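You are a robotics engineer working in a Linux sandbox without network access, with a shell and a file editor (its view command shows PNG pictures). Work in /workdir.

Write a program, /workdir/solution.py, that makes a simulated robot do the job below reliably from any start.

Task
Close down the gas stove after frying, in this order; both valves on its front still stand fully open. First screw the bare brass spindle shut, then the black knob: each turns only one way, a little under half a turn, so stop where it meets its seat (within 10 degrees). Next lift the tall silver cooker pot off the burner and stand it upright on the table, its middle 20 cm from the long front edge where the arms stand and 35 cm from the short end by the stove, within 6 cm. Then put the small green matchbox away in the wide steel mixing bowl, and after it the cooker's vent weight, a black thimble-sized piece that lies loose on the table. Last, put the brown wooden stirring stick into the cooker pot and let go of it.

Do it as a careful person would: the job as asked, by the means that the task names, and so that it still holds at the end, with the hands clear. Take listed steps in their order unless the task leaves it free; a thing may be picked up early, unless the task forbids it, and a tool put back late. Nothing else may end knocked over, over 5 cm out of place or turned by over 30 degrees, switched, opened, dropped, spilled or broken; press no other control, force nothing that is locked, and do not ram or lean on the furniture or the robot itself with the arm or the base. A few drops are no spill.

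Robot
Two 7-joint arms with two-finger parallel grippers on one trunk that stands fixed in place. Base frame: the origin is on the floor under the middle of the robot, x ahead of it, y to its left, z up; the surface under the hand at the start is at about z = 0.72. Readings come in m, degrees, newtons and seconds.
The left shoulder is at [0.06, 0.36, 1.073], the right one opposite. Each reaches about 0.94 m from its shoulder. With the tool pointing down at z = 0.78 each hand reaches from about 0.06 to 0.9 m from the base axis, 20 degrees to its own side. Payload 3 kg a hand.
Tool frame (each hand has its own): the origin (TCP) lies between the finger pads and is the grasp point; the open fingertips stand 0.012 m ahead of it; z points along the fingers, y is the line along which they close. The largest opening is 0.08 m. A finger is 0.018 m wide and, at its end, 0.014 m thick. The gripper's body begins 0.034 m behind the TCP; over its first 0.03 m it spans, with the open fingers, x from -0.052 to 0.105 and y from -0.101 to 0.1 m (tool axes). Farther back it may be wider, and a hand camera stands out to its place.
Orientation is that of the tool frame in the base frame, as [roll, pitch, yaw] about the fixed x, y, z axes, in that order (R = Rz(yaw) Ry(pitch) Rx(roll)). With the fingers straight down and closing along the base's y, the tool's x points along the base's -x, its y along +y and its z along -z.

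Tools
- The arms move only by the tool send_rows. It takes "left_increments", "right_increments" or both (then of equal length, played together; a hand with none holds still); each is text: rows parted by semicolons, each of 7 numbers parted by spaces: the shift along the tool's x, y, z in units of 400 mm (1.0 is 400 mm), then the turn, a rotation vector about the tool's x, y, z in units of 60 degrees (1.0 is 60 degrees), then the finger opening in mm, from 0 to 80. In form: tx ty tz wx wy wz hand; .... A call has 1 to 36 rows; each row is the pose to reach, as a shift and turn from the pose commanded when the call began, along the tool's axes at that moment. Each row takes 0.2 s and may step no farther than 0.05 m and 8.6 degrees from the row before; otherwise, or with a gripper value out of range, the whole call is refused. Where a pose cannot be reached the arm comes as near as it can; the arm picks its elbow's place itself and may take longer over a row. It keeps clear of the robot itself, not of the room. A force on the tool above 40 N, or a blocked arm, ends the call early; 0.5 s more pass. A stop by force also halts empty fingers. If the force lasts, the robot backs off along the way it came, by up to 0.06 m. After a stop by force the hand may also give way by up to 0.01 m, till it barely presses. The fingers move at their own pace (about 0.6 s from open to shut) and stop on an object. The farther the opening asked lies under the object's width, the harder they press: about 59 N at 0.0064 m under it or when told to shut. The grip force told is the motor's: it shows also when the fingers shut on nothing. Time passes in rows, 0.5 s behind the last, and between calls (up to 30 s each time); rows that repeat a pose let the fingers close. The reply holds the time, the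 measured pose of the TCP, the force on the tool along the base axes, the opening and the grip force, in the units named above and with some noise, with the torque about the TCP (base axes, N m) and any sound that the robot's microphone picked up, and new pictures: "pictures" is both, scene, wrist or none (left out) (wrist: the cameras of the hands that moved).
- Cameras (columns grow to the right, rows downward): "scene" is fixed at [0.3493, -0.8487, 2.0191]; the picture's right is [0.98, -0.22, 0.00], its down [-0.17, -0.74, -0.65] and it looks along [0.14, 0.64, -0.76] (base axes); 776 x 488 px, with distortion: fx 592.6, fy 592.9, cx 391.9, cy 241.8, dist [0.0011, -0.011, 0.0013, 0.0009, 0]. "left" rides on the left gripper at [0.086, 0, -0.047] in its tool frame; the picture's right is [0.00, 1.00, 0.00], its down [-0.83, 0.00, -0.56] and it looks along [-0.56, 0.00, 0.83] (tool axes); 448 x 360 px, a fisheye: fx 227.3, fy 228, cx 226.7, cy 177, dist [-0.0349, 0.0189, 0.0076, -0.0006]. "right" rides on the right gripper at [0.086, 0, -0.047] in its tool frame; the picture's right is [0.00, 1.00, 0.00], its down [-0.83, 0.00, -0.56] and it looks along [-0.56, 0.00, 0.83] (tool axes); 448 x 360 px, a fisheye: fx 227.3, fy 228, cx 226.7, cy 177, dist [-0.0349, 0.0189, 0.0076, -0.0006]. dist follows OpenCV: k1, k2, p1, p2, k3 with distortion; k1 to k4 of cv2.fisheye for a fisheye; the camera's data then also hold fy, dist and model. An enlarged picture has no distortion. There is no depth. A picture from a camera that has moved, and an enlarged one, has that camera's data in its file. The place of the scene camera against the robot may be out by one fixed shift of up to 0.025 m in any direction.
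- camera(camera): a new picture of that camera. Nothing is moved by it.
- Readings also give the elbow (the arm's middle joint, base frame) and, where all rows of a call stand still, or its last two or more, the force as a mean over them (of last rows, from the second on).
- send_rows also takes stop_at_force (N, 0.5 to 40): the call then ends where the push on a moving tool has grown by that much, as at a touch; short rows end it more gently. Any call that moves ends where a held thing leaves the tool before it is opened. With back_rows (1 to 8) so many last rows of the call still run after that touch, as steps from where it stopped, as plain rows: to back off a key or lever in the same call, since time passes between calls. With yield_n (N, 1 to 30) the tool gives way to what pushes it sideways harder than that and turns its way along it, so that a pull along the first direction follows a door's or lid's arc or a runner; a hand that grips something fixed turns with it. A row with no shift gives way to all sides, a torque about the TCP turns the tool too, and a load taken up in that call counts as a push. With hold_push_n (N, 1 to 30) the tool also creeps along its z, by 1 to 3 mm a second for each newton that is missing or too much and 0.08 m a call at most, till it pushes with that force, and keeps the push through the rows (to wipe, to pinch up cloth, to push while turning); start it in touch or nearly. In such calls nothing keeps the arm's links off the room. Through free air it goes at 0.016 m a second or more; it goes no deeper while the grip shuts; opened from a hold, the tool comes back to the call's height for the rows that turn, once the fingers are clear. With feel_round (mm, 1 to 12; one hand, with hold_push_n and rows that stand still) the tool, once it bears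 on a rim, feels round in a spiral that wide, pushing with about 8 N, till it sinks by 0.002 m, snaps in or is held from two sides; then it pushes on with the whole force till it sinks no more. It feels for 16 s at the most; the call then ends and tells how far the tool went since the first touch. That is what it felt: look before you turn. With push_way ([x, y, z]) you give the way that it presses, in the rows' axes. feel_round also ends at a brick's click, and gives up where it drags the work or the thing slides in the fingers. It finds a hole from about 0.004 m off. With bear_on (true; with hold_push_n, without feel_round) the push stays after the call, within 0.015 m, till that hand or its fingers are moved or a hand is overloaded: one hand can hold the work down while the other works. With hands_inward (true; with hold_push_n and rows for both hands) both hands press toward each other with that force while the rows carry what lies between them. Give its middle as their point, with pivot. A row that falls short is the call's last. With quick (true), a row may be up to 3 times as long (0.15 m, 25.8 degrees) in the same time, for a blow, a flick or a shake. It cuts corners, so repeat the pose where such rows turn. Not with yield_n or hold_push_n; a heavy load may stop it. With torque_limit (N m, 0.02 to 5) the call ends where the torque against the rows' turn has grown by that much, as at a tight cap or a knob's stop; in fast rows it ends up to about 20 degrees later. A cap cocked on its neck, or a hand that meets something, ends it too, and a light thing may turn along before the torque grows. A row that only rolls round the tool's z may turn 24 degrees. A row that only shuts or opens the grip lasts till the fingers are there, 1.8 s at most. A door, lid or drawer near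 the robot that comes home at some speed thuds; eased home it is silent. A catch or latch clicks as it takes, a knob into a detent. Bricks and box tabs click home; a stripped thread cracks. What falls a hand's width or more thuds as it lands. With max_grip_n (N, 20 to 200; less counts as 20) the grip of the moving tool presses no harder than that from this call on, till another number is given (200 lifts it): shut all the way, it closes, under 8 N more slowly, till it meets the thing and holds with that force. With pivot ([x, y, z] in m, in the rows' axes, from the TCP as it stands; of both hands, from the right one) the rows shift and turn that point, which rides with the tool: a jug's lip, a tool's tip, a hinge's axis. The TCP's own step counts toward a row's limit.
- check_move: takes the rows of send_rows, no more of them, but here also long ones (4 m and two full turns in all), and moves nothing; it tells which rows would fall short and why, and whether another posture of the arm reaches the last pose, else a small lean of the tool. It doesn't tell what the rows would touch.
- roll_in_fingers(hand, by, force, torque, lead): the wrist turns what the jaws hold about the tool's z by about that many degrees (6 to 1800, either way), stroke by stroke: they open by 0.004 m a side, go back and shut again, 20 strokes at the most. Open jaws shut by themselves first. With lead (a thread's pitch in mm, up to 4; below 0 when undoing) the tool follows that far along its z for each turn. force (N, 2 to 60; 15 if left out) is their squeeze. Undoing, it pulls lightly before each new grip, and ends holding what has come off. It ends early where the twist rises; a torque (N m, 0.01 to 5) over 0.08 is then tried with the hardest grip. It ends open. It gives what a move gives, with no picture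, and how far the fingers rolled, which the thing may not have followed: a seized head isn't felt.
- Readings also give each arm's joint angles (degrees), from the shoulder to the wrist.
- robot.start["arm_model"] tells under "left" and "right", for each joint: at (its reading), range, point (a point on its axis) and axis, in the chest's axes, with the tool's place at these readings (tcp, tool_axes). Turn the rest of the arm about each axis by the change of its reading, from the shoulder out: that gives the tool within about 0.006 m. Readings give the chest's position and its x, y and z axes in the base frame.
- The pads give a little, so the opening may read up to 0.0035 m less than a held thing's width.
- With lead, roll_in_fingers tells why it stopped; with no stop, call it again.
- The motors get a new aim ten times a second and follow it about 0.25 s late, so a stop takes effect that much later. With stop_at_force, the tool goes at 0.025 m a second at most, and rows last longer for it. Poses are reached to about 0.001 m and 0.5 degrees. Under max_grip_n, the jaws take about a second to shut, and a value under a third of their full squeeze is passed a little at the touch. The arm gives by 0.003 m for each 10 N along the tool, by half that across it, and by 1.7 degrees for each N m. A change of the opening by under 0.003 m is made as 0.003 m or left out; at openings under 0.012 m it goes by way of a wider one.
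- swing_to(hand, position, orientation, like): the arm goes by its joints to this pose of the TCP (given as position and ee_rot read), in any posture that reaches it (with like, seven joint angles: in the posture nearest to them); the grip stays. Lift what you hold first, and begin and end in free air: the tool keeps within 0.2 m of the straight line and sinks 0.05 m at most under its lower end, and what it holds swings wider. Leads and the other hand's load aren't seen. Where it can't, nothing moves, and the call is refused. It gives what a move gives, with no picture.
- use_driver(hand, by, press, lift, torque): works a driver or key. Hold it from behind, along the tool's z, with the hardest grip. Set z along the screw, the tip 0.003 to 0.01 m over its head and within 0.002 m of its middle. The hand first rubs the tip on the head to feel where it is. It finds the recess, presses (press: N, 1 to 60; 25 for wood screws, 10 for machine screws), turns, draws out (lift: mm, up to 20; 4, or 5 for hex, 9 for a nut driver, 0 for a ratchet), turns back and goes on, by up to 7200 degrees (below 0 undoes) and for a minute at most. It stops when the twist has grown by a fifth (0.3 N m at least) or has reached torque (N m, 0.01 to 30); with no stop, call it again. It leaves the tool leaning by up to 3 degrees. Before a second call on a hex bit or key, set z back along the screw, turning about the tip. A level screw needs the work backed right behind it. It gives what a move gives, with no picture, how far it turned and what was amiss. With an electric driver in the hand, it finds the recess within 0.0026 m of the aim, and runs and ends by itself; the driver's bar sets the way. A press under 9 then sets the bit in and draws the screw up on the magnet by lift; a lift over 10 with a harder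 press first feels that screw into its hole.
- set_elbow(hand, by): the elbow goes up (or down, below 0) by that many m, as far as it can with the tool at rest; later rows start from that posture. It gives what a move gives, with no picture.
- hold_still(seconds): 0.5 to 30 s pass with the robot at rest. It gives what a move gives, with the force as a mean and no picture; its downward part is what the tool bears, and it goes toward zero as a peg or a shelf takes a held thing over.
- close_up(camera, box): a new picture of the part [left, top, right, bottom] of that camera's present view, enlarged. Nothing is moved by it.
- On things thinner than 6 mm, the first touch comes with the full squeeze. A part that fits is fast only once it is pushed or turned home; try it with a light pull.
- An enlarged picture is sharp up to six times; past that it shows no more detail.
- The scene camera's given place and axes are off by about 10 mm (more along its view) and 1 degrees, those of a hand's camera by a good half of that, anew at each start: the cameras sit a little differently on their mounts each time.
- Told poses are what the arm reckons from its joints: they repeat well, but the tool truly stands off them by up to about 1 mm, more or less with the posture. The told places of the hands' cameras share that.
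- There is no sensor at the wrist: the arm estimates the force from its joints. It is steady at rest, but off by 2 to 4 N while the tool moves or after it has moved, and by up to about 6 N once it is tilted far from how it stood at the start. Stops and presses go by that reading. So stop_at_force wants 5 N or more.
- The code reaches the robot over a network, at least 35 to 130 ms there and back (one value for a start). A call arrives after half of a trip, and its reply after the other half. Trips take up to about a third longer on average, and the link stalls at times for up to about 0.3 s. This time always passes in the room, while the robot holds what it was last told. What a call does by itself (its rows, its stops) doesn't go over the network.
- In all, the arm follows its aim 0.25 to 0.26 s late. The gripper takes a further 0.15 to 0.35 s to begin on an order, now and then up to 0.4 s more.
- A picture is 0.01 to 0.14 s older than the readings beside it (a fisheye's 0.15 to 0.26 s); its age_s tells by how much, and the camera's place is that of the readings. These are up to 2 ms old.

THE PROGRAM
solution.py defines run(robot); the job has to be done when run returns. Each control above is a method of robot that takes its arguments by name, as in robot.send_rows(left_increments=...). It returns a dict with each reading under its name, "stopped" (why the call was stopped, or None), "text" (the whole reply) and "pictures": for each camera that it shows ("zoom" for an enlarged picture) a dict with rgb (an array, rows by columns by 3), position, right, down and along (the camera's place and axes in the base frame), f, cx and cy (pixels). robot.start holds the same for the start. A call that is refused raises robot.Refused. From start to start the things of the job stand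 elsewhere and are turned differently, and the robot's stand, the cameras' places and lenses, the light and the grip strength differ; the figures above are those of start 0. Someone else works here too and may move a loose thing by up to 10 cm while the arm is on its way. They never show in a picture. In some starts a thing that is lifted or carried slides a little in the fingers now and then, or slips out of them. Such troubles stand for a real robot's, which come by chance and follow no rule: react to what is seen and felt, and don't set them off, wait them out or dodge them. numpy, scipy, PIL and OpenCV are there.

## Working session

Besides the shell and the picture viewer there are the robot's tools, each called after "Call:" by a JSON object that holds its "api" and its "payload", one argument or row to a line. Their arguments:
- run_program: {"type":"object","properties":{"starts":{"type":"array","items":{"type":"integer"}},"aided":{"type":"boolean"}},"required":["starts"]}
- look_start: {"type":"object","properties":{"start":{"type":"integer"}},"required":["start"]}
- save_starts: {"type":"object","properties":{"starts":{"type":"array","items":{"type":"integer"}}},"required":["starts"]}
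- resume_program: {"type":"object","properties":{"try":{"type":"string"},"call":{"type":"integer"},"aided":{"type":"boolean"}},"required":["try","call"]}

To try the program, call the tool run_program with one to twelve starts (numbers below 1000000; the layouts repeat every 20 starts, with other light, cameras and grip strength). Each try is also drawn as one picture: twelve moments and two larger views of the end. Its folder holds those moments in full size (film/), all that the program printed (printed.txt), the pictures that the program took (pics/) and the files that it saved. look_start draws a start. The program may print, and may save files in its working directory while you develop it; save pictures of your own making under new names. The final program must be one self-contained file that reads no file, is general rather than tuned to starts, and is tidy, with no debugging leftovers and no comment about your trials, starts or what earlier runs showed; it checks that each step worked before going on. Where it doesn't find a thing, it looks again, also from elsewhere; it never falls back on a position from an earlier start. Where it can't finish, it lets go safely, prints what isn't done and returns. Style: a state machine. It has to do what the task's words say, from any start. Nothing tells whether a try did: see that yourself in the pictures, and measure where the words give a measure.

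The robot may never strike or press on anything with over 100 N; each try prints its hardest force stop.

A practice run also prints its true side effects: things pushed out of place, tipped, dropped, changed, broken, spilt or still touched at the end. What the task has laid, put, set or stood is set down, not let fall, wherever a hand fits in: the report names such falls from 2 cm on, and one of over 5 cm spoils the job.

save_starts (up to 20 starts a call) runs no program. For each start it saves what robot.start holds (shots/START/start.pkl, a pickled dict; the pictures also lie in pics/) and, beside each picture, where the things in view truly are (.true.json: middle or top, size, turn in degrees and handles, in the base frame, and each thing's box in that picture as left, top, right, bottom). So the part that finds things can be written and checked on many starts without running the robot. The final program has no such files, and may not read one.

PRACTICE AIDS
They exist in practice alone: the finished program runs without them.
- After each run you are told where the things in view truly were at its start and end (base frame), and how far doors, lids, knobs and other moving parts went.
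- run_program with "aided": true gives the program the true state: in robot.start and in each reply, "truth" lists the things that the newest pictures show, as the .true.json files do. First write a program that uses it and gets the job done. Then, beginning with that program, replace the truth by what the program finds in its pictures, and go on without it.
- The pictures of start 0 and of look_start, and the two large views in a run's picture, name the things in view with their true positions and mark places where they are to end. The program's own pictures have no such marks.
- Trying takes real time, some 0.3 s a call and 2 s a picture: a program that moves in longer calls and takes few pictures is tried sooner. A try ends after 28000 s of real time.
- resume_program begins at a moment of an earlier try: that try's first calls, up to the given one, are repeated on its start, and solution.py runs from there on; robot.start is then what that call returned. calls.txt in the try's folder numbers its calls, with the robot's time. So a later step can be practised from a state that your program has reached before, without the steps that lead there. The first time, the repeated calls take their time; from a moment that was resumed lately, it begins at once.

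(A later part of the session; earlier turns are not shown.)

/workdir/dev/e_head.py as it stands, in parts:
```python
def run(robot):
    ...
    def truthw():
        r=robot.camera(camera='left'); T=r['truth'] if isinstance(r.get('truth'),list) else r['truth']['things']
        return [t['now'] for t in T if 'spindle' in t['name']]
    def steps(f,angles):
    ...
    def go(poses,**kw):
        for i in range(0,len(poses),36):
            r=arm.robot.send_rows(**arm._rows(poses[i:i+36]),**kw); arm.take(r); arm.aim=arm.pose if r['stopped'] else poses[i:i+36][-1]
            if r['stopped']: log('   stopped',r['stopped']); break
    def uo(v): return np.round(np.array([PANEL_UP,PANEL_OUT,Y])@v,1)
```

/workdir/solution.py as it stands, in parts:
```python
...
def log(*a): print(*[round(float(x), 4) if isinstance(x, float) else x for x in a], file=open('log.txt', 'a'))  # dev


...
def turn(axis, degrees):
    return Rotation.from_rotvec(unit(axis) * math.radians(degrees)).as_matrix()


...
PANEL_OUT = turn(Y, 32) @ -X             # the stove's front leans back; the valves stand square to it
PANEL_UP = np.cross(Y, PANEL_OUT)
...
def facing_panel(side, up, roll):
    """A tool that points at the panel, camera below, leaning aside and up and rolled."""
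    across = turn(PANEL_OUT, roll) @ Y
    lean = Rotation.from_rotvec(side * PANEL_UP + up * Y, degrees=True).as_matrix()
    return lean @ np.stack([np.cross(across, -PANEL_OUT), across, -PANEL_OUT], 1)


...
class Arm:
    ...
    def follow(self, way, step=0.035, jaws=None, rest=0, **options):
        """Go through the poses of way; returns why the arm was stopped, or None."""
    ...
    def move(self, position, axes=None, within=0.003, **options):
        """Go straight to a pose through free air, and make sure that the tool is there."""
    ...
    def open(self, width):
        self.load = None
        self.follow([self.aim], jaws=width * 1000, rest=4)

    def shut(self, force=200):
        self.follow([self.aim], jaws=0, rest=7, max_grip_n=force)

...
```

Call:
{"api": "resume_program", "payload": {
  "try": "022_start18",
  "call": 76,
  "aided": true
}}

```text
start 18: the program ran to its end; ended at 264 s after 140 calls; force stops 2, the hardest at 45 N; side effects: none; picture: runs/042_start18/film.png
truly, at the start (base frame, m): brass gas spindle middle [0.661, 0.272, 0.795], turned to 160.0 degrees (shut 0.0, open 160.0); black gas knob middle [0.661, -0.092, 0.795], turned to 160.0 degrees (shut 0.0, open 160.0); pressure cooker pot middle [0.833, 0.253, 0.913], turned -90.0 degrees; cooking table top [0.535, -0.316, 0.72], turned -90.0 degrees; matchbox middle [0.572, 0.228, 0.727], turned -42.0 degrees; steel mixing bowl middle [0.28, -0.371, 0.751], turned 90.0 degrees; cooker vent weight middle [0.469, -0.473, 0.729], turned 102.0 degrees; wooden stirring stick middle [0.452, 0.157, 0.724], turned -94.0 degrees; power key middle [0.694, -0.147, 0.898], slid to -0.0 (shut 0.0, open 0.002); plus key middle [0.703, -0.107, 0.9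], slid to -0.0 (shut 0.0, open 0.002); blue jar lid middle [0.598, -0.189, 0.838], turned -90.0 degrees; minus key middle [0.709, -0.017, 0.9], slid to -0.0 (shut 0.0, open 0.002); egg middle [0.823, -0.102, 0.927], turned 169.0 degrees; egg middle [0.83, -0.048, 0.927], turned 22.0 degrees; turmeric jar middle [0.598, -0.189, 0.781], turned -90.0 degrees
truly, at the end (base frame, m): brass gas spindle middle [0.662, 0.272, 0.795], turned to 89.0 degrees (shut 0.0, open 160.0); black gas knob middle [0.661, -0.092, 0.795], turned to 160.0 degrees (shut 0.0, open 160.0); pressure cooker pot middle [0.834, 0.253, 0.913], turned -90.0 degrees; cooking table top [0.535, -0.316, 0.72], turned -90.0 degrees; matchbox middle [0.572, 0.228, 0.727], turned -42.0 degrees; steel mixing bowl middle [0.28, -0.371, 0.751], turned 90.0 degrees; cooker vent weight middle [0.469, -0.473, 0.729], turned 102.0 degrees; wooden stirring stick middle [0.452, 0.157, 0.724], turned -94.0 degrees; spent match middle [0.706, 0.221, 0.826], turned 47.0 degrees; eggshell piece middle [0.623, 0.248, 0.722], turned -130.0 degrees; bunched plastic bag middle [0.598, 0.32, 0.734]; onion peel middle [0.609, 0.309, 0.722], turned -70.0 degrees; dry peel flake middle [0.646, 0.23, 0.721], turned -100.0 degrees; spent match middle [0.733, 0.262, 0.826], turned 16.0 degrees; eggshell piece middle [0.628, 0.212, 0.722], turned -70.0 degrees; onion peel middle [0.583, 0.312, 0.722], turned 0.0 degrees
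truly, parts that move: brass gas spindle turns from 0 (shut) to 160 (open) degrees: 160 at the start, 89 to 160 on the way, 89 at the end; black gas knob turns from 0 (shut) to 160 (open) degrees: 160 at the start, 160 to 160 on the way, 160 at the end; power key slides from 0 (shut) to 2 (open) mm: -0 at the start, -0 to -0 on the way, -0 at the end; plus key slides from 0 (shut) to 2 (open) mm: -0 at the start, -0 to -0 on the way, -0 at the end; minus key slides from 0 (shut) to 2 (open) mm: -0 at the start, -0 to -0 on the way, -0 at the end; matchbox tray slides from 0 (shut) to 36 (open) mm: 0 at the start, 0 to 0 on the way, 0 at the end
```

```bash
cd /workdir && cat $(ls -d runs/* | tail -1)/log.txt | cut -c1-900
```

```text
stop left stopped in row 2 (left hand): the force on the tool passed its limit at 45 N (the readings are from after the stop); the commanded pose is now the measured one [0.6595 0.2716 0.7954] [-4.7 -1.3  4.4] 0.0071
tilt40 35.5 35.9 [(4, -4.2, 4.3, 69), (7, -4.2, 4.3, 69), (11, -4.2, 4.3, 69), (11, -4.2, 4.3, 69), (17, -4.2, 4.3, 69), (19, -4.2, 4.3, 69), (19, -3.0, 3.1, 69), (19, -2.9, 2.9, 69), (20, -2.1, 2.3, 69), (19, -0.9, 0.8, 69), (20, -0.7, 0.5, 69), (21, -0.3, -0.1, 69), (22, 0.0, -0.3, 69), (23, 0.3, -0.8, 71), (21, 2.2, -2.8, 69), (21, 2.2, -2.8, 69), (20, 3.0, -4.3, 69), (20, 3.0, -4.3, 69), (21, 4.3, -5.9, 69), (22, 4.4, -5.9, 69), (27, 4.4, -5.9, 69), (30, 4.5, -5.9, 69), (32, 4.5, -5.9, 69), (4, 5.5, -7.1, 71)]
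tilt40 again 20.9 21.9 [(2, -3.1, 4.1, 69), (4, -3.1, 4.1, 69), (8, -3.1, 4.1, 69), (12, -3.0, 3.9, 69), (12, -3.0, 3.7, 69), (12, -2.2, 2.8, 69), (13, -1.5, 1.6, 69), (13, -1.2, 0.9, 69), (13, -0.3, -0.1, 69), (13, 0.1, -0.8, 69), (15, 0.2, -0.7, 69), (18, 0.2, -0.7, 69), (16, 1.6, -2.7, 69), (18, 1.6, -2.7, 69), (11, 3.2, -4.8, 71), (14, 3.1, -4.9, 69), (17, 3.2, -4.9, 69), (14, 5.0, -7.6, 71)]
tilt40 low 31.5 33.4 [(4, -5.4, 0.6, 67), (9, -5.4, 0.6, 67), (10, -5.4, 0.6, 67), (15, -5.4, 0.6, 67), (17, -5.4, 0.6, 67), (19, -4.7, -0.4, 67), (23, -4.6, -0.5, 69), (23, -4.5, -0.5, 69), (21, -3.0, -2.3, 69), (21, -2.3, -3.4, 69), (21, -1.5, -4.2, 69), (21, -1.5, -4.2, 69), (22, -0.8, -5.1, 69), (23, -0.0, -5.9, 69), (26, 0.1, -5.9, 69), (28, 0.1, -5.9, 69), (32, 0.0, -6.0, 69), (36, 0.1, -6.0, 69)]
stop left stopped in row 2 (left hand): the force on the tool passed its limit at 40 N (the readings are from after the stop); the commanded pose is now the measured one [0.6469 0.2722 0.8012] [-5.1 -1.   9.2] 0.0069
inline 33.8 35.7 [(4, 1.9, 7.9, 65), (6, 1.9, 7.9, 65), (9, 1.9, 7.9, 65), (11, 1.9, 7.9, 65), (14, 1.9, 7.9, 65), (18, 1.9, 7.9, 65), (19, 1.9, 7.8, 65), (19, 2.2, 6.7, 67), (20, 2.2, 6.0, 69), (20, 2.2, 5.0, 69), (21, 2.1, 4.9, 67), (26, 2.2, 4.9, 67), (28, 2.2, 4.9, 67), (32, 2.2, 4.8, 67), (33, 2.2, 4.8, 69), (5, 2.2, 4.8, 69)]
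inline 4 35.5 37.1 [(2, -3.9, 6.9, 65), (7, -3.9, 6.9, 65), (7, -3.9, 6.9, 65), (11, -3.9, 6.9, 65), (14, -3.9, 6.9, 65), (18, -3.9, 6.9, 65), (18, -3.9, 6.9, 65), (21, -3.9, 6.2, 67), (22, -4.0, 5.3, 67), (23, -4.0, 4.9, 67), (25, -4.0, 4.9, 67), (29, -4.0, 4.9, 67), (34, -4.0, 4.8, 67)]
press 0.012 [ 8.1 37.5  7.2] [90.0]
 turned 4 [ 6.4 35.   7.6] [89.2] [-0.7 -2.1  0.4]
 turned 8 [ 6.9 34.8  7.1] [89.2] [-0.5 -1.9  0.4]
 turned 12 [ 4.9 33.   6.3] [89.1] [-0.4 -2.3  0.4]
 turned 16 [ 4.7 35.1  6.7] [89.1] [-0.7 -2.2  0.5]
 turned 20 [ 4.8 34.5  7.9] [89.0] [-0.7 -2.3  0.5]
 turned 24 [ 5.3 33.8  5.5] [89.0] [-0.6 -2.1  0.4]
```

```bash
cd /workdir
cat > /tmp/body.py <<'EOF'
    tip=tip+X*0.0
    def press(tag,f,local,target=36,sweep=24,grip=False):
        def pose(a,depth): g=turn(PANEL_OUT,a)@f; return tip-PANEL_OUT*depth-g@local,g
        arm.move(*pose(0,-0.02)); arm.move(*pose(0,0 if grip else -0.004),step=0.006)
        if grip: arm.shut()
        F0=arm.force; d=0.0
        while np.linalg.norm(arm.force)<target-2 and d<0.024:
            d+=max(0.0006,(target-np.linalg.norm(arm.force))/8000); s=arm.follow([pose(0,d)],step=0.002,rest=1)
            if s: break
        log(tag,'press',d,uo(F0),uo(arm.force),truthw(),np.round(arm.pose[1].T@(tip-arm.pose[0])*1000,1))
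        for a in range(6,sweep+1,6):
            go([pose(-b,d) for b in np.linspace(a-6,a,5)[1:]]); log('   turned',a,uo(arm.force),truthw(),np.round(arm.pose[1].T@(tip-arm.pose[0])*1000,1))
        t=truthw()[0]; a=sweep
        while t<89.8 and a>-10:
            go([pose(-b,d) for b in np.linspace(a,a-2,3)[1:]]); a-=2; t=truthw()[0]
        log('   back',a,t)
        if grip: arm.follow([arm.pose]); arm.open(0.02)
        arm.follow([pose(-a,-0.02)],step=0.008)
    arm.move(back,first); arm.shut()
    press('edge 30',turn(PANEL_OUT,10)@facing_panel(0,30,0),np.array([-0.0068,0.0095,0.011]))
    press('corner',turn(PANEL_OUT,10)@facing_panel(0,30,0),np.array([-0.0068,0.0145,0.011]))
    arm.move(back,first); arm.open(0.02)
    press('ridge -0.6',first,np.array([-0.001,0,0.001]),grip=True)
    press('ridge -5.9',first,np.array([0.001,0,-0.004]),grip=True)
    arm.move(back,first)
EOF
cat src/*.py dev/e_head.py /tmp/body.py > solution.py && python3 -m py_compile solution.py
```

```text
(no output)
```

Call:
{"api": "resume_program", "payload": {
  "try": "022_start18",
  "call": 76,
  "aided": true
}}

```text
start 18: the program ran to its end; ended at 208 s after 113 calls; force stops 0; side effects: none; picture: runs/043_start18/film.png
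truly, at the start (base frame, m): brass gas spindle middle [0.661, 0.272, 0.795], turned to 160.0 degrees (shut 0.0, open 160.0); black gas knob middle [0.661, -0.092, 0.795], turned to 160.0 degrees (shut 0.0, open 160.0); pressure cooker pot middle [0.833, 0.253, 0.913], turned -90.0 degrees; cooking table top [0.535, -0.316, 0.72], turned -90.0 degrees; matchbox middle [0.572, 0.228, 0.727], turned -42.0 degrees; steel mixing bowl middle [0.28, -0.371, 0.751], turned 90.0 degrees; cooker vent weight middle [0.469, -0.473, 0.729], turned 102.0 degrees; wooden stirring stick middle [0.452, 0.157, 0.724], turned -94.0 degrees; power key middle [0.694, -0.147, 0.898], slid to -0.0 (shut 0.0, open 0.002); plus key middle [0.703, -0.107, 0.9], slid to -0.0 (shut 0.0, open 0.002); blue jar lid middle [0.598, -0.189, 0.838], turned -90.0 degrees; minus key middle [0.709, -0.017, 0.9], slid to -0.0 (shut 0.0, open 0.002); egg middle [0.823, -0.102, 0.927], turned 169.0 degrees; egg middle [0.83, -0.048, 0.927], turned 22.0 degrees; turmeric jar middle [0.598, -0.189, 0.781], turned -90.0 degrees
truly, at the end (base frame, m): brass gas spindle middle [0.662, 0.272, 0.795], turned to 89.9 degrees (shut 0.0, open 160.0); black gas knob middle [0.661, -0.092, 0.795], turned to 160.0 degrees (shut 0.0, open 160.0); pressure cooker pot middle [0.833, 0.253, 0.913], turned -90.0 degrees; cooking table top [0.535, -0.316, 0.72], turned -90.0 degrees; matchbox middle [0.572, 0.228, 0.727], turned -42.0 degrees; steel mixing bowl middle [0.28, -0.371, 0.751], turned 90.0 degrees; cooker vent weight middle [0.469, -0.473, 0.729], turned 102.0 degrees; wooden stirring stick middle [0.452, 0.157, 0.724], turned -94.0 degrees; bunched plastic bag middle [0.598, 0.32, 0.734]; eggshell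 piece middle [0.623, 0.248, 0.722], turned -130.0 degrees; onion peel middle [0.609, 0.309, 0.722], turned -70.0 degrees; dry peel flake middle [0.646, 0.23, 0.721], turned -100.0 degrees; spent match middle [0.733, 0.262, 0.826], turned 16.0 degrees; onion peel middle [0.583, 0.312, 0.722], turned 0.0 degrees; eggshell piece middle [0.628, 0.212, 0.722], turned -70.0 degrees; eggshell piece middle [0.598, 0.333, 0.722], turned -140.0 degrees
truly, parts that move: brass gas spindle turns from 0 (shut) to 160 (open) degrees: 160 at the start, 88.8 to 160 on the way, 89.9 at the end; black gas knob turns from 0 (shut) to 160 (open) degrees: 160 at the start, 160 to 160 on the way, 160 at the end; power key slides from 0 (shut) to 2 (open) mm: -0 at the start, -0 to -0 on the way, -0 at the end; plus key slides from 0 (shut) to 2 (open) mm: -0 at the start, -0 to -0 on the way, -0 at the end; minus key slides from 0 (shut) to 2 (open) mm: -0 at the start, -0 to -0 on the way, -0 at the end; matchbox tray slides from 0 (shut) to 36 (open) mm: 0 at the start, 0 to 0 on the way, 0 at the end
```

```bash
cd /workdir && cat $(ls -d runs/* | tail -1)/log.txt | cut -c1-300
```

```text
edge 30 press 0.012 [1.5 3.3 0.7] [ 0.7 34.7  2.2] [90.4] [-5.9  9.   8.7]
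   turned 6 [ 1.3 35.5  2.2] [89.0] [-5.8  8.9  9. ]
   turned 12 [ 2.1 33.   1.9] [88.9] [-5.8  8.5  9.1]
   turned 18 [ 2.9 33.4  3.1] [88.9] [-5.4  8.8  9.3]
   turned 24 [ 2.7 33.5  2.7] [88.8] [-5.8  8.5  9.2]
   back 22 90.1
corner press 0.0247 [ 1.2  2.8 -0.8] [ 2.3 20.5 -4.6] [90.1] [ 3.1 17.4 -5.9]
   turned 6 [ 4.6 18.2 -4.3] [90.1] [ 4.7 17.4 -5.6]
   turned 12 [ 5.9 16.1 -2.8] [90.1] [ 5.3 17.3 -5.9]
   turned 18 [ 6.5 16.1 -4.5] [90.0] [ 5.6 17.3 -5.7]
   turned 24 [ 7.8 14.4 -4.8] [90.0] [ 6.2 17.3 -5.7]
   back 24 90.0
ridge -0.6 press 0.0132 [ 1.   3.1 -1.9] [ 1.8 34.4 -1.6] [90.1] [ 1.8  0.4 -2.5]
   turned 6 [ 0.2 30.9 -1.3] [90.1] [ 2.6  0.5 -3.6]
   turned 12 [-0.8 27.  -0.6] [89.9] [ 3.2  0.4 -4.2]
   turned 18 [ 0.6 27.2 -0.3] [89.9] [ 3.4  0.4 -4.5]
   turned 24 [ 0.6 23.6  0.5] [89.5] [ 3.6  0.5 -4.6]
   back 18 90.3
ridge -5.9 press 0.0108 [ 0.3  2.  -2.2] [-2.  35.2  0.5] [90.3] [ 1.7  0.3 -5.9]
   turned 6 [-1.2 30.  -1.3] [90.3] [ 2.7  0.3 -6.9]
   turned 12 [-0.9 30.8 -0.6] [89.7] [ 3.1  0.3 -7.1]
   turned 18 [ 0.1 27.  -1. ] [89.8] [ 3.8  0.3 -7.5]
   turned 24 [-0.3 29.  -0.4] [89.6] [ 4.   0.3 -7.7]
   back 18 89.9
```

```bash
cd /workdir
cat > /tmp/body.py <<'EOF'
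    def press(tag,f,local,target=38,sweep=30):
        def pose(a,depth): g=turn(PANEL_OUT,a)@f; return tip-PANEL_OUT*depth-g@local,g
        arm.move(*pose(0,-0.02)); arm.move(*pose(0,-0.004),step=0.006)
        F0=arm.force; d=0.0
        while np.linalg.norm(arm.force)<target-2 and d<0.02:
            d+=max(0.0005,(target-np.linalg.norm(arm.force))/8000); s=arm.follow([pose(0,d)],step=0.002,rest=1)
            if s: break
        log(tag,'press',d,uo(F0),uo(arm.force),truthw(),np.round(arm.pose[1].T@(tip-arm.pose[0])*1000,1))
        for a in range(3,sweep+1,3):
            d+=np.clip((target-np.linalg.norm(arm.force))/8000,-0.0005,0.0004)
            go([pose(-b,d) for b in np.linspace(a-3,a,4)[1:]]); t=truthw()[0]; log('   turned',a,d,uo(arm.force),t,np.round(arm.pose[1].T@(tip-arm.pose[0])*1000,1))
            if t<80: break
        arm.follow([pose(-a,-0.02)],step=0.008)
    arm.move(back,first); arm.shut()
    press('edge 30',turn(PANEL_OUT,10)@facing_panel(0,30,0),np.array([-0.0068,0.0095,0.011]),target=37.5)
    arm.move(back,first)
EOF
cat src/*.py dev/e_head.py /tmp/body.py > solution.py && python3 -m py_compile solution.py
```

```text
(no output)
```

Call:
{"api": "resume_program", "payload": {
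  "try": "022_start18",
  "call": 76,
  "aided": true
}}

```text
start 18: the program crashed; ended at 112 s after 15 calls; force stops 0; side effects: left spindle is still touched; picture: runs/044_start18/film.png
truly, at the start (base frame, m): brass gas spindle middle [0.661, 0.272, 0.795], turned to 160.0 degrees (shut 0.0, open 160.0); black gas knob middle [0.661, -0.092, 0.795], turned to 160.0 degrees (shut 0.0, open 160.0); pressure cooker pot middle [0.833, 0.253, 0.913], turned -90.0 degrees; cooking table top [0.535, -0.316, 0.72], turned -90.0 degrees; matchbox middle [0.572, 0.228, 0.727], turned -42.0 degrees; steel mixing bowl middle [0.28, -0.371, 0.751], turned 90.0 degrees; cooker vent weight middle [0.469, -0.473, 0.729], turned 102.0 degrees; wooden stirring stick middle [0.452, 0.157, 0.724], turned -94.0 degrees; power key middle [0.694, -0.147, 0.898], slid to -0.0 (shut 0.0, open 0.002); plus key middle [0.703, -0.107, 0.9], slid to -0.0 (shut 0.0, open 0.002); blue jar lid middle [0.598, -0.189, 0.838], turned -90.0 degrees; minus key middle [0.709, -0.017, 0.9], slid to -0.0 (shut 0.0, open 0.002); egg middle [0.823, -0.102, 0.927], turned 169.0 degrees; egg middle [0.83, -0.048, 0.927], turned 22.0 degrees; turmeric jar middle [0.598, -0.189, 0.781], turned -90.0 degrees
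truly, at the end (base frame, m): black gas knob middle [0.661, -0.092, 0.795], turned to 160.0 degrees (shut 0.0, open 160.0); pressure cooker pot middle [0.833, 0.253, 0.913], turned -90.0 degrees; cooking table top [0.535, -0.316, 0.72], turned -90.0 degrees; matchbox middle [0.572, 0.228, 0.727], turned -42.0 degrees; steel mixing bowl middle [0.28, -0.371, 0.751], turned 90.0 degrees; cooker vent weight middle [0.469, -0.473, 0.729], turned 102.0 degrees; wooden stirring stick middle [0.452, 0.157, 0.724], turned -94.0 degrees; spent match middle [0.706, 0.221, 0.826], turned 47.0 degrees; eggshell piece middle [0.623, 0.248, 0.722], turned -130.0 degrees; spent match middle [0.733, 0.262, 0.826], turned 16.0 degrees; dry peel flake middle [0.646, 0.23, 0.721], turned -100.0 degrees; bunched plastic bag middle [0.598, 0.32, 0.734]; eggshell piece middle [0.628, 0.212, 0.722], turned -70.0 degrees; spent match middle [0.719, 0.198, 0.826], turned 42.0 degrees; onion peel middle [0.609, 0.309, 0.722], turned -70.0 degrees; dry peel flake middle [0.607, 0.198, 0.721], turned -10.0 degrees
truly, parts that move: brass gas spindle turns from 0 (shut) to 160 (open) degrees: 160 at the start, 90.4 to 160 on the way, 90.4 at the end; black gas knob turns from 0 (shut) to 160 (open) degrees: 160 at the start, 160 to 160 on the way, 160 at the end; power key slides from 0 (shut) to 2 (open) mm: -0 at the start, -0 to -0 on the way, -0 at the end; plus key slides from 0 (shut) to 2 (open) mm: -0 at the start, -0 to -0 on the way, -0 at the end; minus key slides from 0 (shut) to 2 (open) mm: -0 at the start, -0 to -0 on the way, -0 at the end; matchbox tray slides from 0 (shut) to 36 (open) mm: 0 at the start, 0 to 0 on the way, 0 at the end
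Traceback (most recent call last):
  File "solution.py", line 1478, in run
    press('edge 30',turn(PANEL_OUT,10)@facing_panel(0,30,0),np.array([-0.0068,0.0095,0.011]),target=37.5)
    ~~~~~^^^^^^^^^^^^^^^^^^^^^^^^^^^^^^^^^^^^^^^^^^^^^^^^^^^^^^^^^^^^^^^^^^^^^^^^^^^^^^^^^^^^^^^^^^^^^^^^
  File "solution.py", line 1474, in press
    go([pose(-b,d) for b in np.linspace(a-3,a,4)[1:]]); t=truthw()[0]; log('   turned',a,d,uo(arm.force),t,np.round(arm.pose[1].T@(tip-arm.pose[0])*1000,1))
                                                          ~~~~~~~~^^^
IndexError: list index out of range
```

```bash
cd /workdir && cat $(ls -d runs/* | tail -1)/log.txt | cut -c1-300
```

```text
edge 30 press 0.0129 [1.2 3.  1.1] [ 0.1 37.6  0.9] [] [-5.8  8.8  8.7]
```

```bash
cd /workdir && python3 - <<'EOF'
s=open('dev/e_head.py').read()
s=s.replace("""        r=robot.camera(camera='left'); T=r['truth'] if isinstance(r.get('truth'),list) else r['truth']['things']
        return [t['now'] for t in T if 'spindle' in t['name']]""","""        for c in('left','scene','right'):
            r=robot.camera(camera=c); T=r['truth'] if isinstance(r.get('truth'),list) else r['truth']['things']
            v=[t['now'] for t in T if 'spindle' in t['name']]
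            if v: return v
        return [999]""")
open('dev/e_head.py','w').write(s)
EOF
cat src/*.py dev/e_head.py /tmp/body.py > solution.py && python3 -m py_compile solution.py
```

```text
(no output)
```

Call:
{"api": "resume_program", "payload": {
  "try": "022_start18",
  "call": 76,
  "aided": true
}}

```text
start 18: the program ran to its end; ended at 122 s after 33 calls; force stops 0; side effects: none; picture: runs/045_start18/film.png
truly, at the start (base frame, m): brass gas spindle middle [0.661, 0.272, 0.795], turned to 160.0 degrees (shut 0.0, open 160.0); black gas knob middle [0.661, -0.092, 0.795], turned to 160.0 degrees (shut 0.0, open 160.0); pressure cooker pot middle [0.833, 0.253, 0.913], turned -90.0 degrees; cooking table top [0.535, -0.316, 0.72], turned -90.0 degrees; matchbox middle [0.572, 0.228, 0.727], turned -42.0 degrees; steel mixing bowl middle [0.28, -0.371, 0.751], turned 90.0 degrees; cooker vent weight middle [0.469, -0.473, 0.729], turned 102.0 degrees; wooden stirring stick middle [0.452, 0.157, 0.724], turned -94.0 degrees; power key middle [0.694, -0.147, 0.898], slid to -0.0 (shut 0.0, open 0.002); plus key middle [0.703, -0.107, 0.9], slid to -0.0 (shut 0.0, open 0.002); blue jar lid middle [0.598, -0.189, 0.838], turned -90.0 degrees; minus key middle [0.709, -0.017, 0.9], slid to -0.0 (shut 0.0, open 0.002); egg middle [0.823, -0.102, 0.927], turned 169.0 degrees; egg middle [0.83, -0.048, 0.927], turned 22.0 degrees; turmeric jar middle [0.598, -0.189, 0.781], turned -90.0 degrees
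truly, at the end (base frame, m): brass gas spindle middle [0.661, 0.272, 0.795], turned to 77.7 degrees (shut 0.0, open 160.0); black gas knob middle [0.661, -0.092, 0.795], turned to 160.0 degrees (shut 0.0, open 160.0); pressure cooker pot middle [0.833, 0.253, 0.913], turned -90.0 degrees; cooking table top [0.535, -0.316, 0.72], turned -90.0 degrees; matchbox middle [0.572, 0.228, 0.727], turned -42.0 degrees; steel mixing bowl middle [0.28, -0.371, 0.751], turned 90.0 degrees; cooker vent weight middle [0.469, -0.473, 0.729], turned 102.0 degrees; wooden stirring stick middle [0.452, 0.157, 0.724], turned -94.0 degrees; bunched plastic bag middle [0.598, 0.32, 0.734]; eggshell piece middle [0.623, 0.248, 0.722], turned -130.0 degrees; onion peel middle [0.609, 0.309, 0.722], turned -70.0 degrees; dry peel flake middle [0.646, 0.23, 0.721], turned -100.0 degrees; spent match middle [0.733, 0.262, 0.826], turned 16.0 degrees; onion peel middle [0.583, 0.312, 0.722], turned 0.0 degrees; eggshell piece middle [0.628, 0.212, 0.722], turned -70.0 degrees; eggshell piece middle [0.598, 0.333, 0.722], turned -140.0 degrees
truly, parts that move: brass gas spindle turns from 0 (shut) to 160 (open) degrees: 160 at the start, 77.7 to 160 on the way, 77.7 at the end; black gas knob turns from 0 (shut) to 160 (open) degrees: 160 at the start, 160 to 160 on the way, 160 at the end; power key slides from 0 (shut) to 2 (open) mm: -0 at the start, -0 to -0 on the way, -0 at the end; plus key slides from 0 (shut) to 2 (open) mm: -0 at the start, -0 to -0 on the way, -0 at the end; minus key slides from 0 (shut) to 2 (open) mm: -0 at the start, -0 to -0 on the way, -0 at the end; matchbox tray slides from 0 (shut) to 36 (open) mm: 0 at the start, 0 to 0 on the way, 0 at the end
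```

```bash
cd /workdir && cat $(ls -d runs/* | tail -1)/log.txt | cut -c1-300
```

```text
edge 30 press 0.0129 [1.2 3.  1.1] [ 0.1 37.6  0.9] [999] [-5.8  8.8  8.7]
   turned 3 0.0129 [ 1.3 36.2  2.8] 999 [-5.9  8.9  8.8]
   turned 6 0.013 [ 1.2 36.2  2.7] 85.7 [-5.9  9.   8.8]
   turned 9 0.0132 [ 2.4 36.3  2.3] 999 [-5.8  8.9  8.8]
   turned 12 0.0133 [-0.1 37.1  2.9] 999 [-5.8  9.2  8.8]
   turned 15 0.0133 [ 1.3 36.4  2.7] 77.7 [-5.7  9.1  8.8]
```

```bash
cd /workdir
cat > /tmp/body.py <<'EOF'
    def press(f,local,target,sweep):
        def pose(a,depth): g=turn(PANEL_OUT,a)@f; return tip-PANEL_OUT*depth-g@local,g
        arm.move(*pose(0,-0.012)); arm.move(*pose(0,-0.003),step=0.006)
        F0=arm.force; d=0.0
        while np.linalg.norm(arm.force)<target-1.5 and d<0.016:
            d+=max(0.0005,(target-np.linalg.norm(arm.force))/6000); s=arm.follow([pose(0,d)],step=0.002,rest=1)
            if s: break
        at=np.round(arm.pose[1].T@(tip-arm.pose[0])*1000,1)
        go([pose(-b,d) for b in np.linspace(0,sweep,9)[1:]]); F=uo(arm.force); at2=np.round(arm.pose[1].T@(tip-arm.pose[0])*1000,1)
        arm.follow([pose(-sweep,-0.025)],step=0.008)
        return round(d*1000,1),F,at,at2,truthw()
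    arm.move(back,first); arm.shut(); f=turn(PANEL_OUT,10)@facing_panel(0,30,0); mid=np.array([-0.0068,0.0095,0.011]); up=f.T@turn(PANEL_OUT,10)@PANEL_UP
    for dy,du in((0,0),(-1,0),(-2,0),(1,0),(2,0),(3,0),(0,2),(0,-2),(0,3),(0,-3)):
        log(dy,du,press(f,mid+Y*dy/1000+up*du/1000,33,10))
        log('      reset',press(f,mid,24,-5)[-1])
    arm.move(back,first)
EOF
cat src/*.py dev/e_head.py /tmp/body.py > solution.py && python3 -m py_compile solution.py
```

```text
(no output)
```

Call:
{"api": "resume_program", "payload": {
  "try": "022_start18",
  "call": 76,
  "aided": true
}}

```text
start 18: the program ran to its end; ended at 370 s after 230 calls; force stops 0; side effects: none; picture: runs/046_start18/film.png
truly, at the start (base frame, m): brass gas spindle middle [0.661, 0.272, 0.795], turned to 160.0 degrees (shut 0.0, open 160.0); black gas knob middle [0.661, -0.092, 0.795], turned to 160.0 degrees (shut 0.0, open 160.0); pressure cooker pot middle [0.833, 0.253, 0.913], turned -90.0 degrees; cooking table top [0.535, -0.316, 0.72], turned -90.0 degrees; matchbox middle [0.572, 0.228, 0.727], turned -42.0 degrees; steel mixing bowl middle [0.28, -0.371, 0.751], turned 90.0 degrees; cooker vent weight middle [0.469, -0.473, 0.729], turned 102.0 degrees; wooden stirring stick middle [0.452, 0.157, 0.724], turned -94.0 degrees; power key middle [0.694, -0.147, 0.898], slid to -0.0 (shut 0.0, open 0.002); plus key middle [0.703, -0.107, 0.9], slid to -0.0 (shut 0.0, open 0.002); blue jar lid middle [0.598, -0.189, 0.838], turned -90.0 degrees; minus key middle [0.709, -0.017, 0.9], slid to -0.0 (shut 0.0, open 0.002); egg middle [0.823, -0.102, 0.927], turned 169.0 degrees; egg middle [0.83, -0.048, 0.927], turned 22.0 degrees; turmeric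 jar middle [0.598, -0.189, 0.781], turned -90.0 degrees
truly, at the end (base frame, m): brass gas spindle middle [0.662, 0.272, 0.795], turned to 90.1 degrees (shut 0.0, open 160.0); black gas knob middle [0.662, -0.092, 0.795], turned to 160.0 degrees (shut 0.0, open 160.0); pressure cooker pot middle [0.833, 0.253, 0.913], turned -90.0 degrees; cooking table top [0.535, -0.316, 0.72], turned -90.0 degrees; matchbox middle [0.572, 0.228, 0.727], turned -42.0 degrees; steel mixing bowl middle [0.28, -0.371, 0.751], turned 90.0 degrees; cooker vent weight middle [0.469, -0.473, 0.729], turned 102.0 degrees; wooden stirring stick middle [0.452, 0.157, 0.724], turned -94.0 degrees; spent match middle [0.706, 0.221, 0.826], turned 47.0 degrees; bunched plastic bag middle [0.598, 0.32, 0.734]; eggshell piece middle [0.623, 0.248, 0.722], turned -130.0 degrees; onion peel middle [0.609, 0.309, 0.722], turned -70.0 degrees; dry peel flake middle [0.646, 0.23, 0.721], turned -100.0 degrees; spent match middle [0.733, 0.262, 0.826], turned 16.0 degrees; onion peel middle [0.583, 0.312, 0.722], turned 0.0 degrees; eggshell piece middle [0.628, 0.212, 0.722], turned -70.0 degrees
truly, parts that move: brass gas spindle turns from 0 (shut) to 160 (open) degrees: 160 at the start, 89.1 to 160 on the way, 90.1 at the end; black gas knob turns from 0 (shut) to 160 (open) degrees: 160 at the start, 160 to 160 on the way, 160 at the end; power key slides from 0 (shut) to 2 (open) mm: -0 at the start, -0 to -0 on the way, -0 at the end; plus key slides from 0 (shut) to 2 (open) mm: -0 at the start, -0 to -0 on the way, -0 at the end; minus key slides from 0 (shut) to 2 (open) mm: -0 at the start, -0 to -0 on the way, -0 at the end; matchbox tray slides from 0 (shut) to 36 (open) mm: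 0 at the start, 0 to 0 on the way, 0 at the end
```

```bash
cd /workdir && cat $(ls -d runs/* | tail -1)/log.txt | cut -c1-300
```

```text
0 0 (10.7, array([ 1.5, 31.2,  0.9]), array([-6.5,  8.9,  9.4]), array([-6.1,  8.9,  9.2]), [89.3])
      reset [89.8]
-1 0 (10.7, array([ 1.5, 30.2,  0.6]), array([-6.4,  7.9,  9.2]), array([-6. ,  7.9,  9.2]), [89.3])
      reset [90.0]
-2 0 (12.3, array([ 1.1, 32. ,  2.5]), array([-6.3,  6.5,  8.7]), array([-6. ,  6.9,  9. ]), [89.2])
      reset [89.8]
1 0 (12.6, array([ 0.9, 31.2,  2.2]), array([-6.4,  9.9,  8.8]), array([-6.4,  9.7,  9. ]), [89.3])
      reset [90.1]
2 0 (11.7, array([ 1.2, 30.3,  1.5]), array([-6.4, 10.7,  9.2]), array([-6.4, 10.8,  8.8]), [89.3])
      reset [89.7]
3 0 (12.5, array([-0. , 32.2,  1.7]), array([-6.5, 11.7,  8.5]), array([-6.3, 11.7,  8.7]), [89.4])
      reset [89.8]
0 2 (16.4, array([-3.9, 20. ,  0.3]), array([-8.9,  8.8,  0.7]), array([-7.7,  9.2, -0.8]), [89.9])
      reset [90.0]
0 -2 (13.3, array([ 2.1, 32.8,  0.8]), array([-4.8,  9.2,  9.4]), array([-4.6,  8.7,  9.4]), [89.2])
      reset [90.0]
0 3 (16.0, array([-3. , 17. , -0.1]), array([-9.1,  9.1,  0.5]), array([-8.2,  9.5, -1.2]), [90.0])
      reset [90.1]
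0 -3 (13.8, array([ 1.3, 34. ,  2.9]), array([-4.5,  8.5,  9.8]), array([-4.1,  8.1,  9.6]), [90.0])
short left [0.6393 0.2627 0.81  ] [-3.   0.6 -0.2] 0.3 [5.0, 31.3, 7.0, 134.4, 13.3, -14.9, 3.5]
      reset [90.1]
```

```bash
cd /workdir && cat > /tmp/body.py <<'EOF'
    def touch(f,local):
        p=tip-f@local
        arm.follow([(p+PANEL_OUT*0.005,f)],step=0.006,rest=1); F0=arm.force; d=-0.002
        while (arm.force-F0)@PANEL_OUT<7 and d<0.012:
            d+=0.0015; arm.follow([(p-PANEL_OUT*d,f)],rest=1)
        q=arm.pose; t=q[1].T@(tip-q[0])*1000; arm.follow([(p+PANEL_OUT*0.005,f)],step=0.006)
        return np.round(t,1), round((p-q[0])@PANEL_OUT*1000,1)
    arm.move(back,first); arm.shut()
    for tilt in(40,30):
        f=facing_panel(0,tilt,0); mid=np.array([-0.006,0.009,0.010]); up=f.T@PANEL_UP; arm.move(tip-f@mid+PANEL_OUT*0.02,f)
        for du in range(-5,5): log(tilt,'du',du,*touch(f,mid+up*du/1000))
        for dy in range(-6,9): log(tilt,'dy',dy,*touch(f,mid+Y*dy/1000))
        log(arm.readings['joint angles'])
    arm.move(back,first)
EOF
cat src/*.py dev/e_head.py /tmp/body.py > solution.py && python3 -m py_compile solution.py
```

```text
(no output)
```

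Call:
{"api": "resume_program", "payload": {
  "try": "022_start18",
  "call": 76
}}

```text
start 18: the program ran to its end; ended at 352 s after 248 calls; force stops 0; side effects: none; picture: runs/047_start18/film.png
truly, at the start (base frame, m): brass gas spindle middle [0.661, 0.272, 0.795], turned to 160.0 degrees (shut 0.0, open 160.0); black gas knob middle [0.661, -0.092, 0.795], turned to 160.0 degrees (shut 0.0, open 160.0); pressure cooker pot middle [0.833, 0.253, 0.913], turned -90.0 degrees; cooking table top [0.535, -0.316, 0.72], turned -90.0 degrees; matchbox middle [0.572, 0.228, 0.727], turned -42.0 degrees; steel mixing bowl middle [0.28, -0.371, 0.751], turned 90.0 degrees; cooker vent weight middle [0.469, -0.473, 0.729], turned 102.0 degrees; wooden stirring stick middle [0.452, 0.157, 0.724], turned -94.0 degrees; power key middle [0.694, -0.147, 0.898], slid to -0.0 (shut 0.0, open 0.002); plus key middle [0.703, -0.107, 0.9], slid to -0.0 (shut 0.0, open 0.002); blue jar lid middle [0.598, -0.189, 0.838], turned -90.0 degrees; minus key middle [0.709, -0.017, 0.9], slid to -0.0 (shut 0.0, open 0.002); egg middle [0.823, -0.102, 0.927], turned 169.0 degrees; egg middle [0.83, -0.048, 0.927], turned 22.0 degrees; turmeric jar middle [0.598, -0.189, 0.781], turned -90.0 degrees
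truly, at the end (base frame, m): brass gas spindle middle [0.661, 0.272, 0.795], turned to 90.0 degrees (shut 0.0, open 160.0); black gas knob middle [0.661, -0.092, 0.795], turned to 160.0 degrees (shut 0.0, open 160.0); pressure cooker pot middle [0.833, 0.253, 0.913], turned -90.0 degrees; cooking table top [0.535, -0.316, 0.72], turned -90.0 degrees; matchbox middle [0.572, 0.228, 0.727], turned -42.0 degrees; steel mixing bowl middle [0.28, -0.371, 0.751], turned 90.0 degrees; cooker vent weight middle [0.469, -0.473, 0.729], turned 102.0 degrees; wooden stirring stick middle [0.452, 0.157, 0.724], turned -94.0 degrees; spent match middle [0.706, 0.221, 0.826], turned 47.0 degrees; bunched plastic bag middle [0.598, 0.32, 0.734]; eggshell piece middle [0.623, 0.248, 0.722], turned -130.0 degrees; onion peel middle [0.609, 0.309, 0.722], turned -70.0 degrees; dry peel flake middle [0.646, 0.23, 0.721], turned -100.0 degrees; spent match middle [0.733, 0.262, 0.826], turned 16.0 degrees; onion peel middle [0.583, 0.312, 0.722], turned 0.0 degrees; eggshell piece middle [0.628, 0.212, 0.722], turned -70.0 degrees
truly, parts that move: brass gas spindle turns from 0 (shut) to 160 (open) degrees: 160 at the start, 90 to 160 on the way, 90 at the end; black gas knob turns from 0 (shut) to 160 (open) degrees: 160 at the start, 160 to 160 on the way, 160 at the end; power key slides from 0 (shut) to 2 (open) mm: -0 at the start, -0 to -0 on the way, -0 at the end; plus key slides from 0 (shut) to 2 (open) mm: -0 at the start, -0 to -0 on the way, -0 at the end; minus key slides from 0 (shut) to 2 (open) mm: -0 at the start, -0 to -0 on the way, -0 at the end; matchbox tray slides from 0 (shut) to 36 (open) mm: 0 at the start, 0 to 0 on the way, 0 at the end
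```

```bash
cd /workdir && cat $(ls -d runs/* | tail -1)/log.txt | cut -c1-300
```

```text
40 du -5 [-2.4  8.2 13. ] 0.0
40 du -4 [-2.9  8.7 12.9] -0.2
40 du -3 [-4.1  8.7 13. ] -1.1
40 du -2 [-5.3  8.7 12.7] -1.7
40 du -1 [-6.9  8.2 12.3] -2.4
40 du 0 [-7.   8.5 11.5] -1.8
40 du 1 [-7.6  8.1 11.3] -2.0
40 du 2 [-8.2  8.8 10.7] -2.0
40 du 3 [-9.6  8.   9.5] -2.0
40 du 4 [-10.2   8.5   9.3] -2.2
40 dy -6 [-7.4  2.1 12.7] -3.0
40 dy -5 [-7.4  3.7 12.8] -3.1
40 dy -4 [-7.9  4.5 12.4] -3.0
40 dy -3 [-7.   5.4 12.9] -2.8
40 dy -2 [-7.4  6.5 12.2] -2.6
40 dy -1 [-6.9  8.1 12.2] -2.3
40 dy 0 [-6.6  8.2 12.2] -2.1
40 dy 1 [-7.   9.7 12.1] -2.3
40 dy 2 [-6.5 10.4 12.5] -2.2
40 dy 3 [-6.1 11.8 12.4] -1.9
40 dy 4 [-6.2 12.5 12.4] -2.0
40 dy 5 [-6.3 13.6 12.3] -2.0
40 dy 6 [-6.5 14.8 11.9] -1.8
40 dy 7 [-6.4 15.4 12.3] -2.0
40 dy 8 [ 2.5 16.9  3.2] 10.6
[24.6, 29.4, -11.6, 129.5, 14.6, 4.3, 0.8]
30 du -5 [ 0.3  8.3 12.5] 1.0
30 du -4 [-0.2  8.3 12.5] 0.7
30 du -3 [-1.6  8.7 12.4] 0.1
30 du -2 [-2.8  8.7 12.3] -0.4
30 du -1 [-4.   8.9 12.6] -1.2
30 du 0 [-5.   8.4 12.4] -1.6
30 du 1 [-6.2  8.8 12.2] -2.0
30 du 2 [-6.9  8.5 11.5] -1.8
30 du 3 [-7.4  8.3 11.1] -1.7
30 du 4 [-8.6  8.8 10.6] -1.9
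30 dy -6 [-4.5  2.7 13.1] -1.9
30 dy -5 [-4.7  3.5 13.1] -2.1
30 dy -4 [-4.6  4.6 12.9] -1.8
30 dy -3 [-4.5  5.6 12.7] -1.6
30 dy -2 [-4.9  6.6 12.4] -1.5
30 dy -1 [-5.2  7.2 12.6] -1.9
30 dy 0 [-5.   8.8 12.1] -1.4
30 dy 1 [-5.2  9.8 12.6] -1.9
30 dy 2 [-5.5 10.3 11.8] -1.3
30 dy 3 [-4.6 11.3 12.5] -1.5
30 dy 4 [-4.5 12.6 12.3] -1.2
30 dy 5 [-5.1 13.3 12.3] -1.6
30 dy 6 [-5.1 14.6 12.5] -1.7
30 dy 7 [-4.5 15.3 12.1] -1.0
30 dy 8 [-4.6 16.  12. ] -1.1
[22.5, 31.4, -8.3, 133.4, 14.9, -11.8, 0.9]
short left [0.6292 0.2721 0.8148] [0.1 0.3 3.3] 0.2 [2.9, 27.0, 7.3, 132.8, 14.6, 1.1, 0.8]
```

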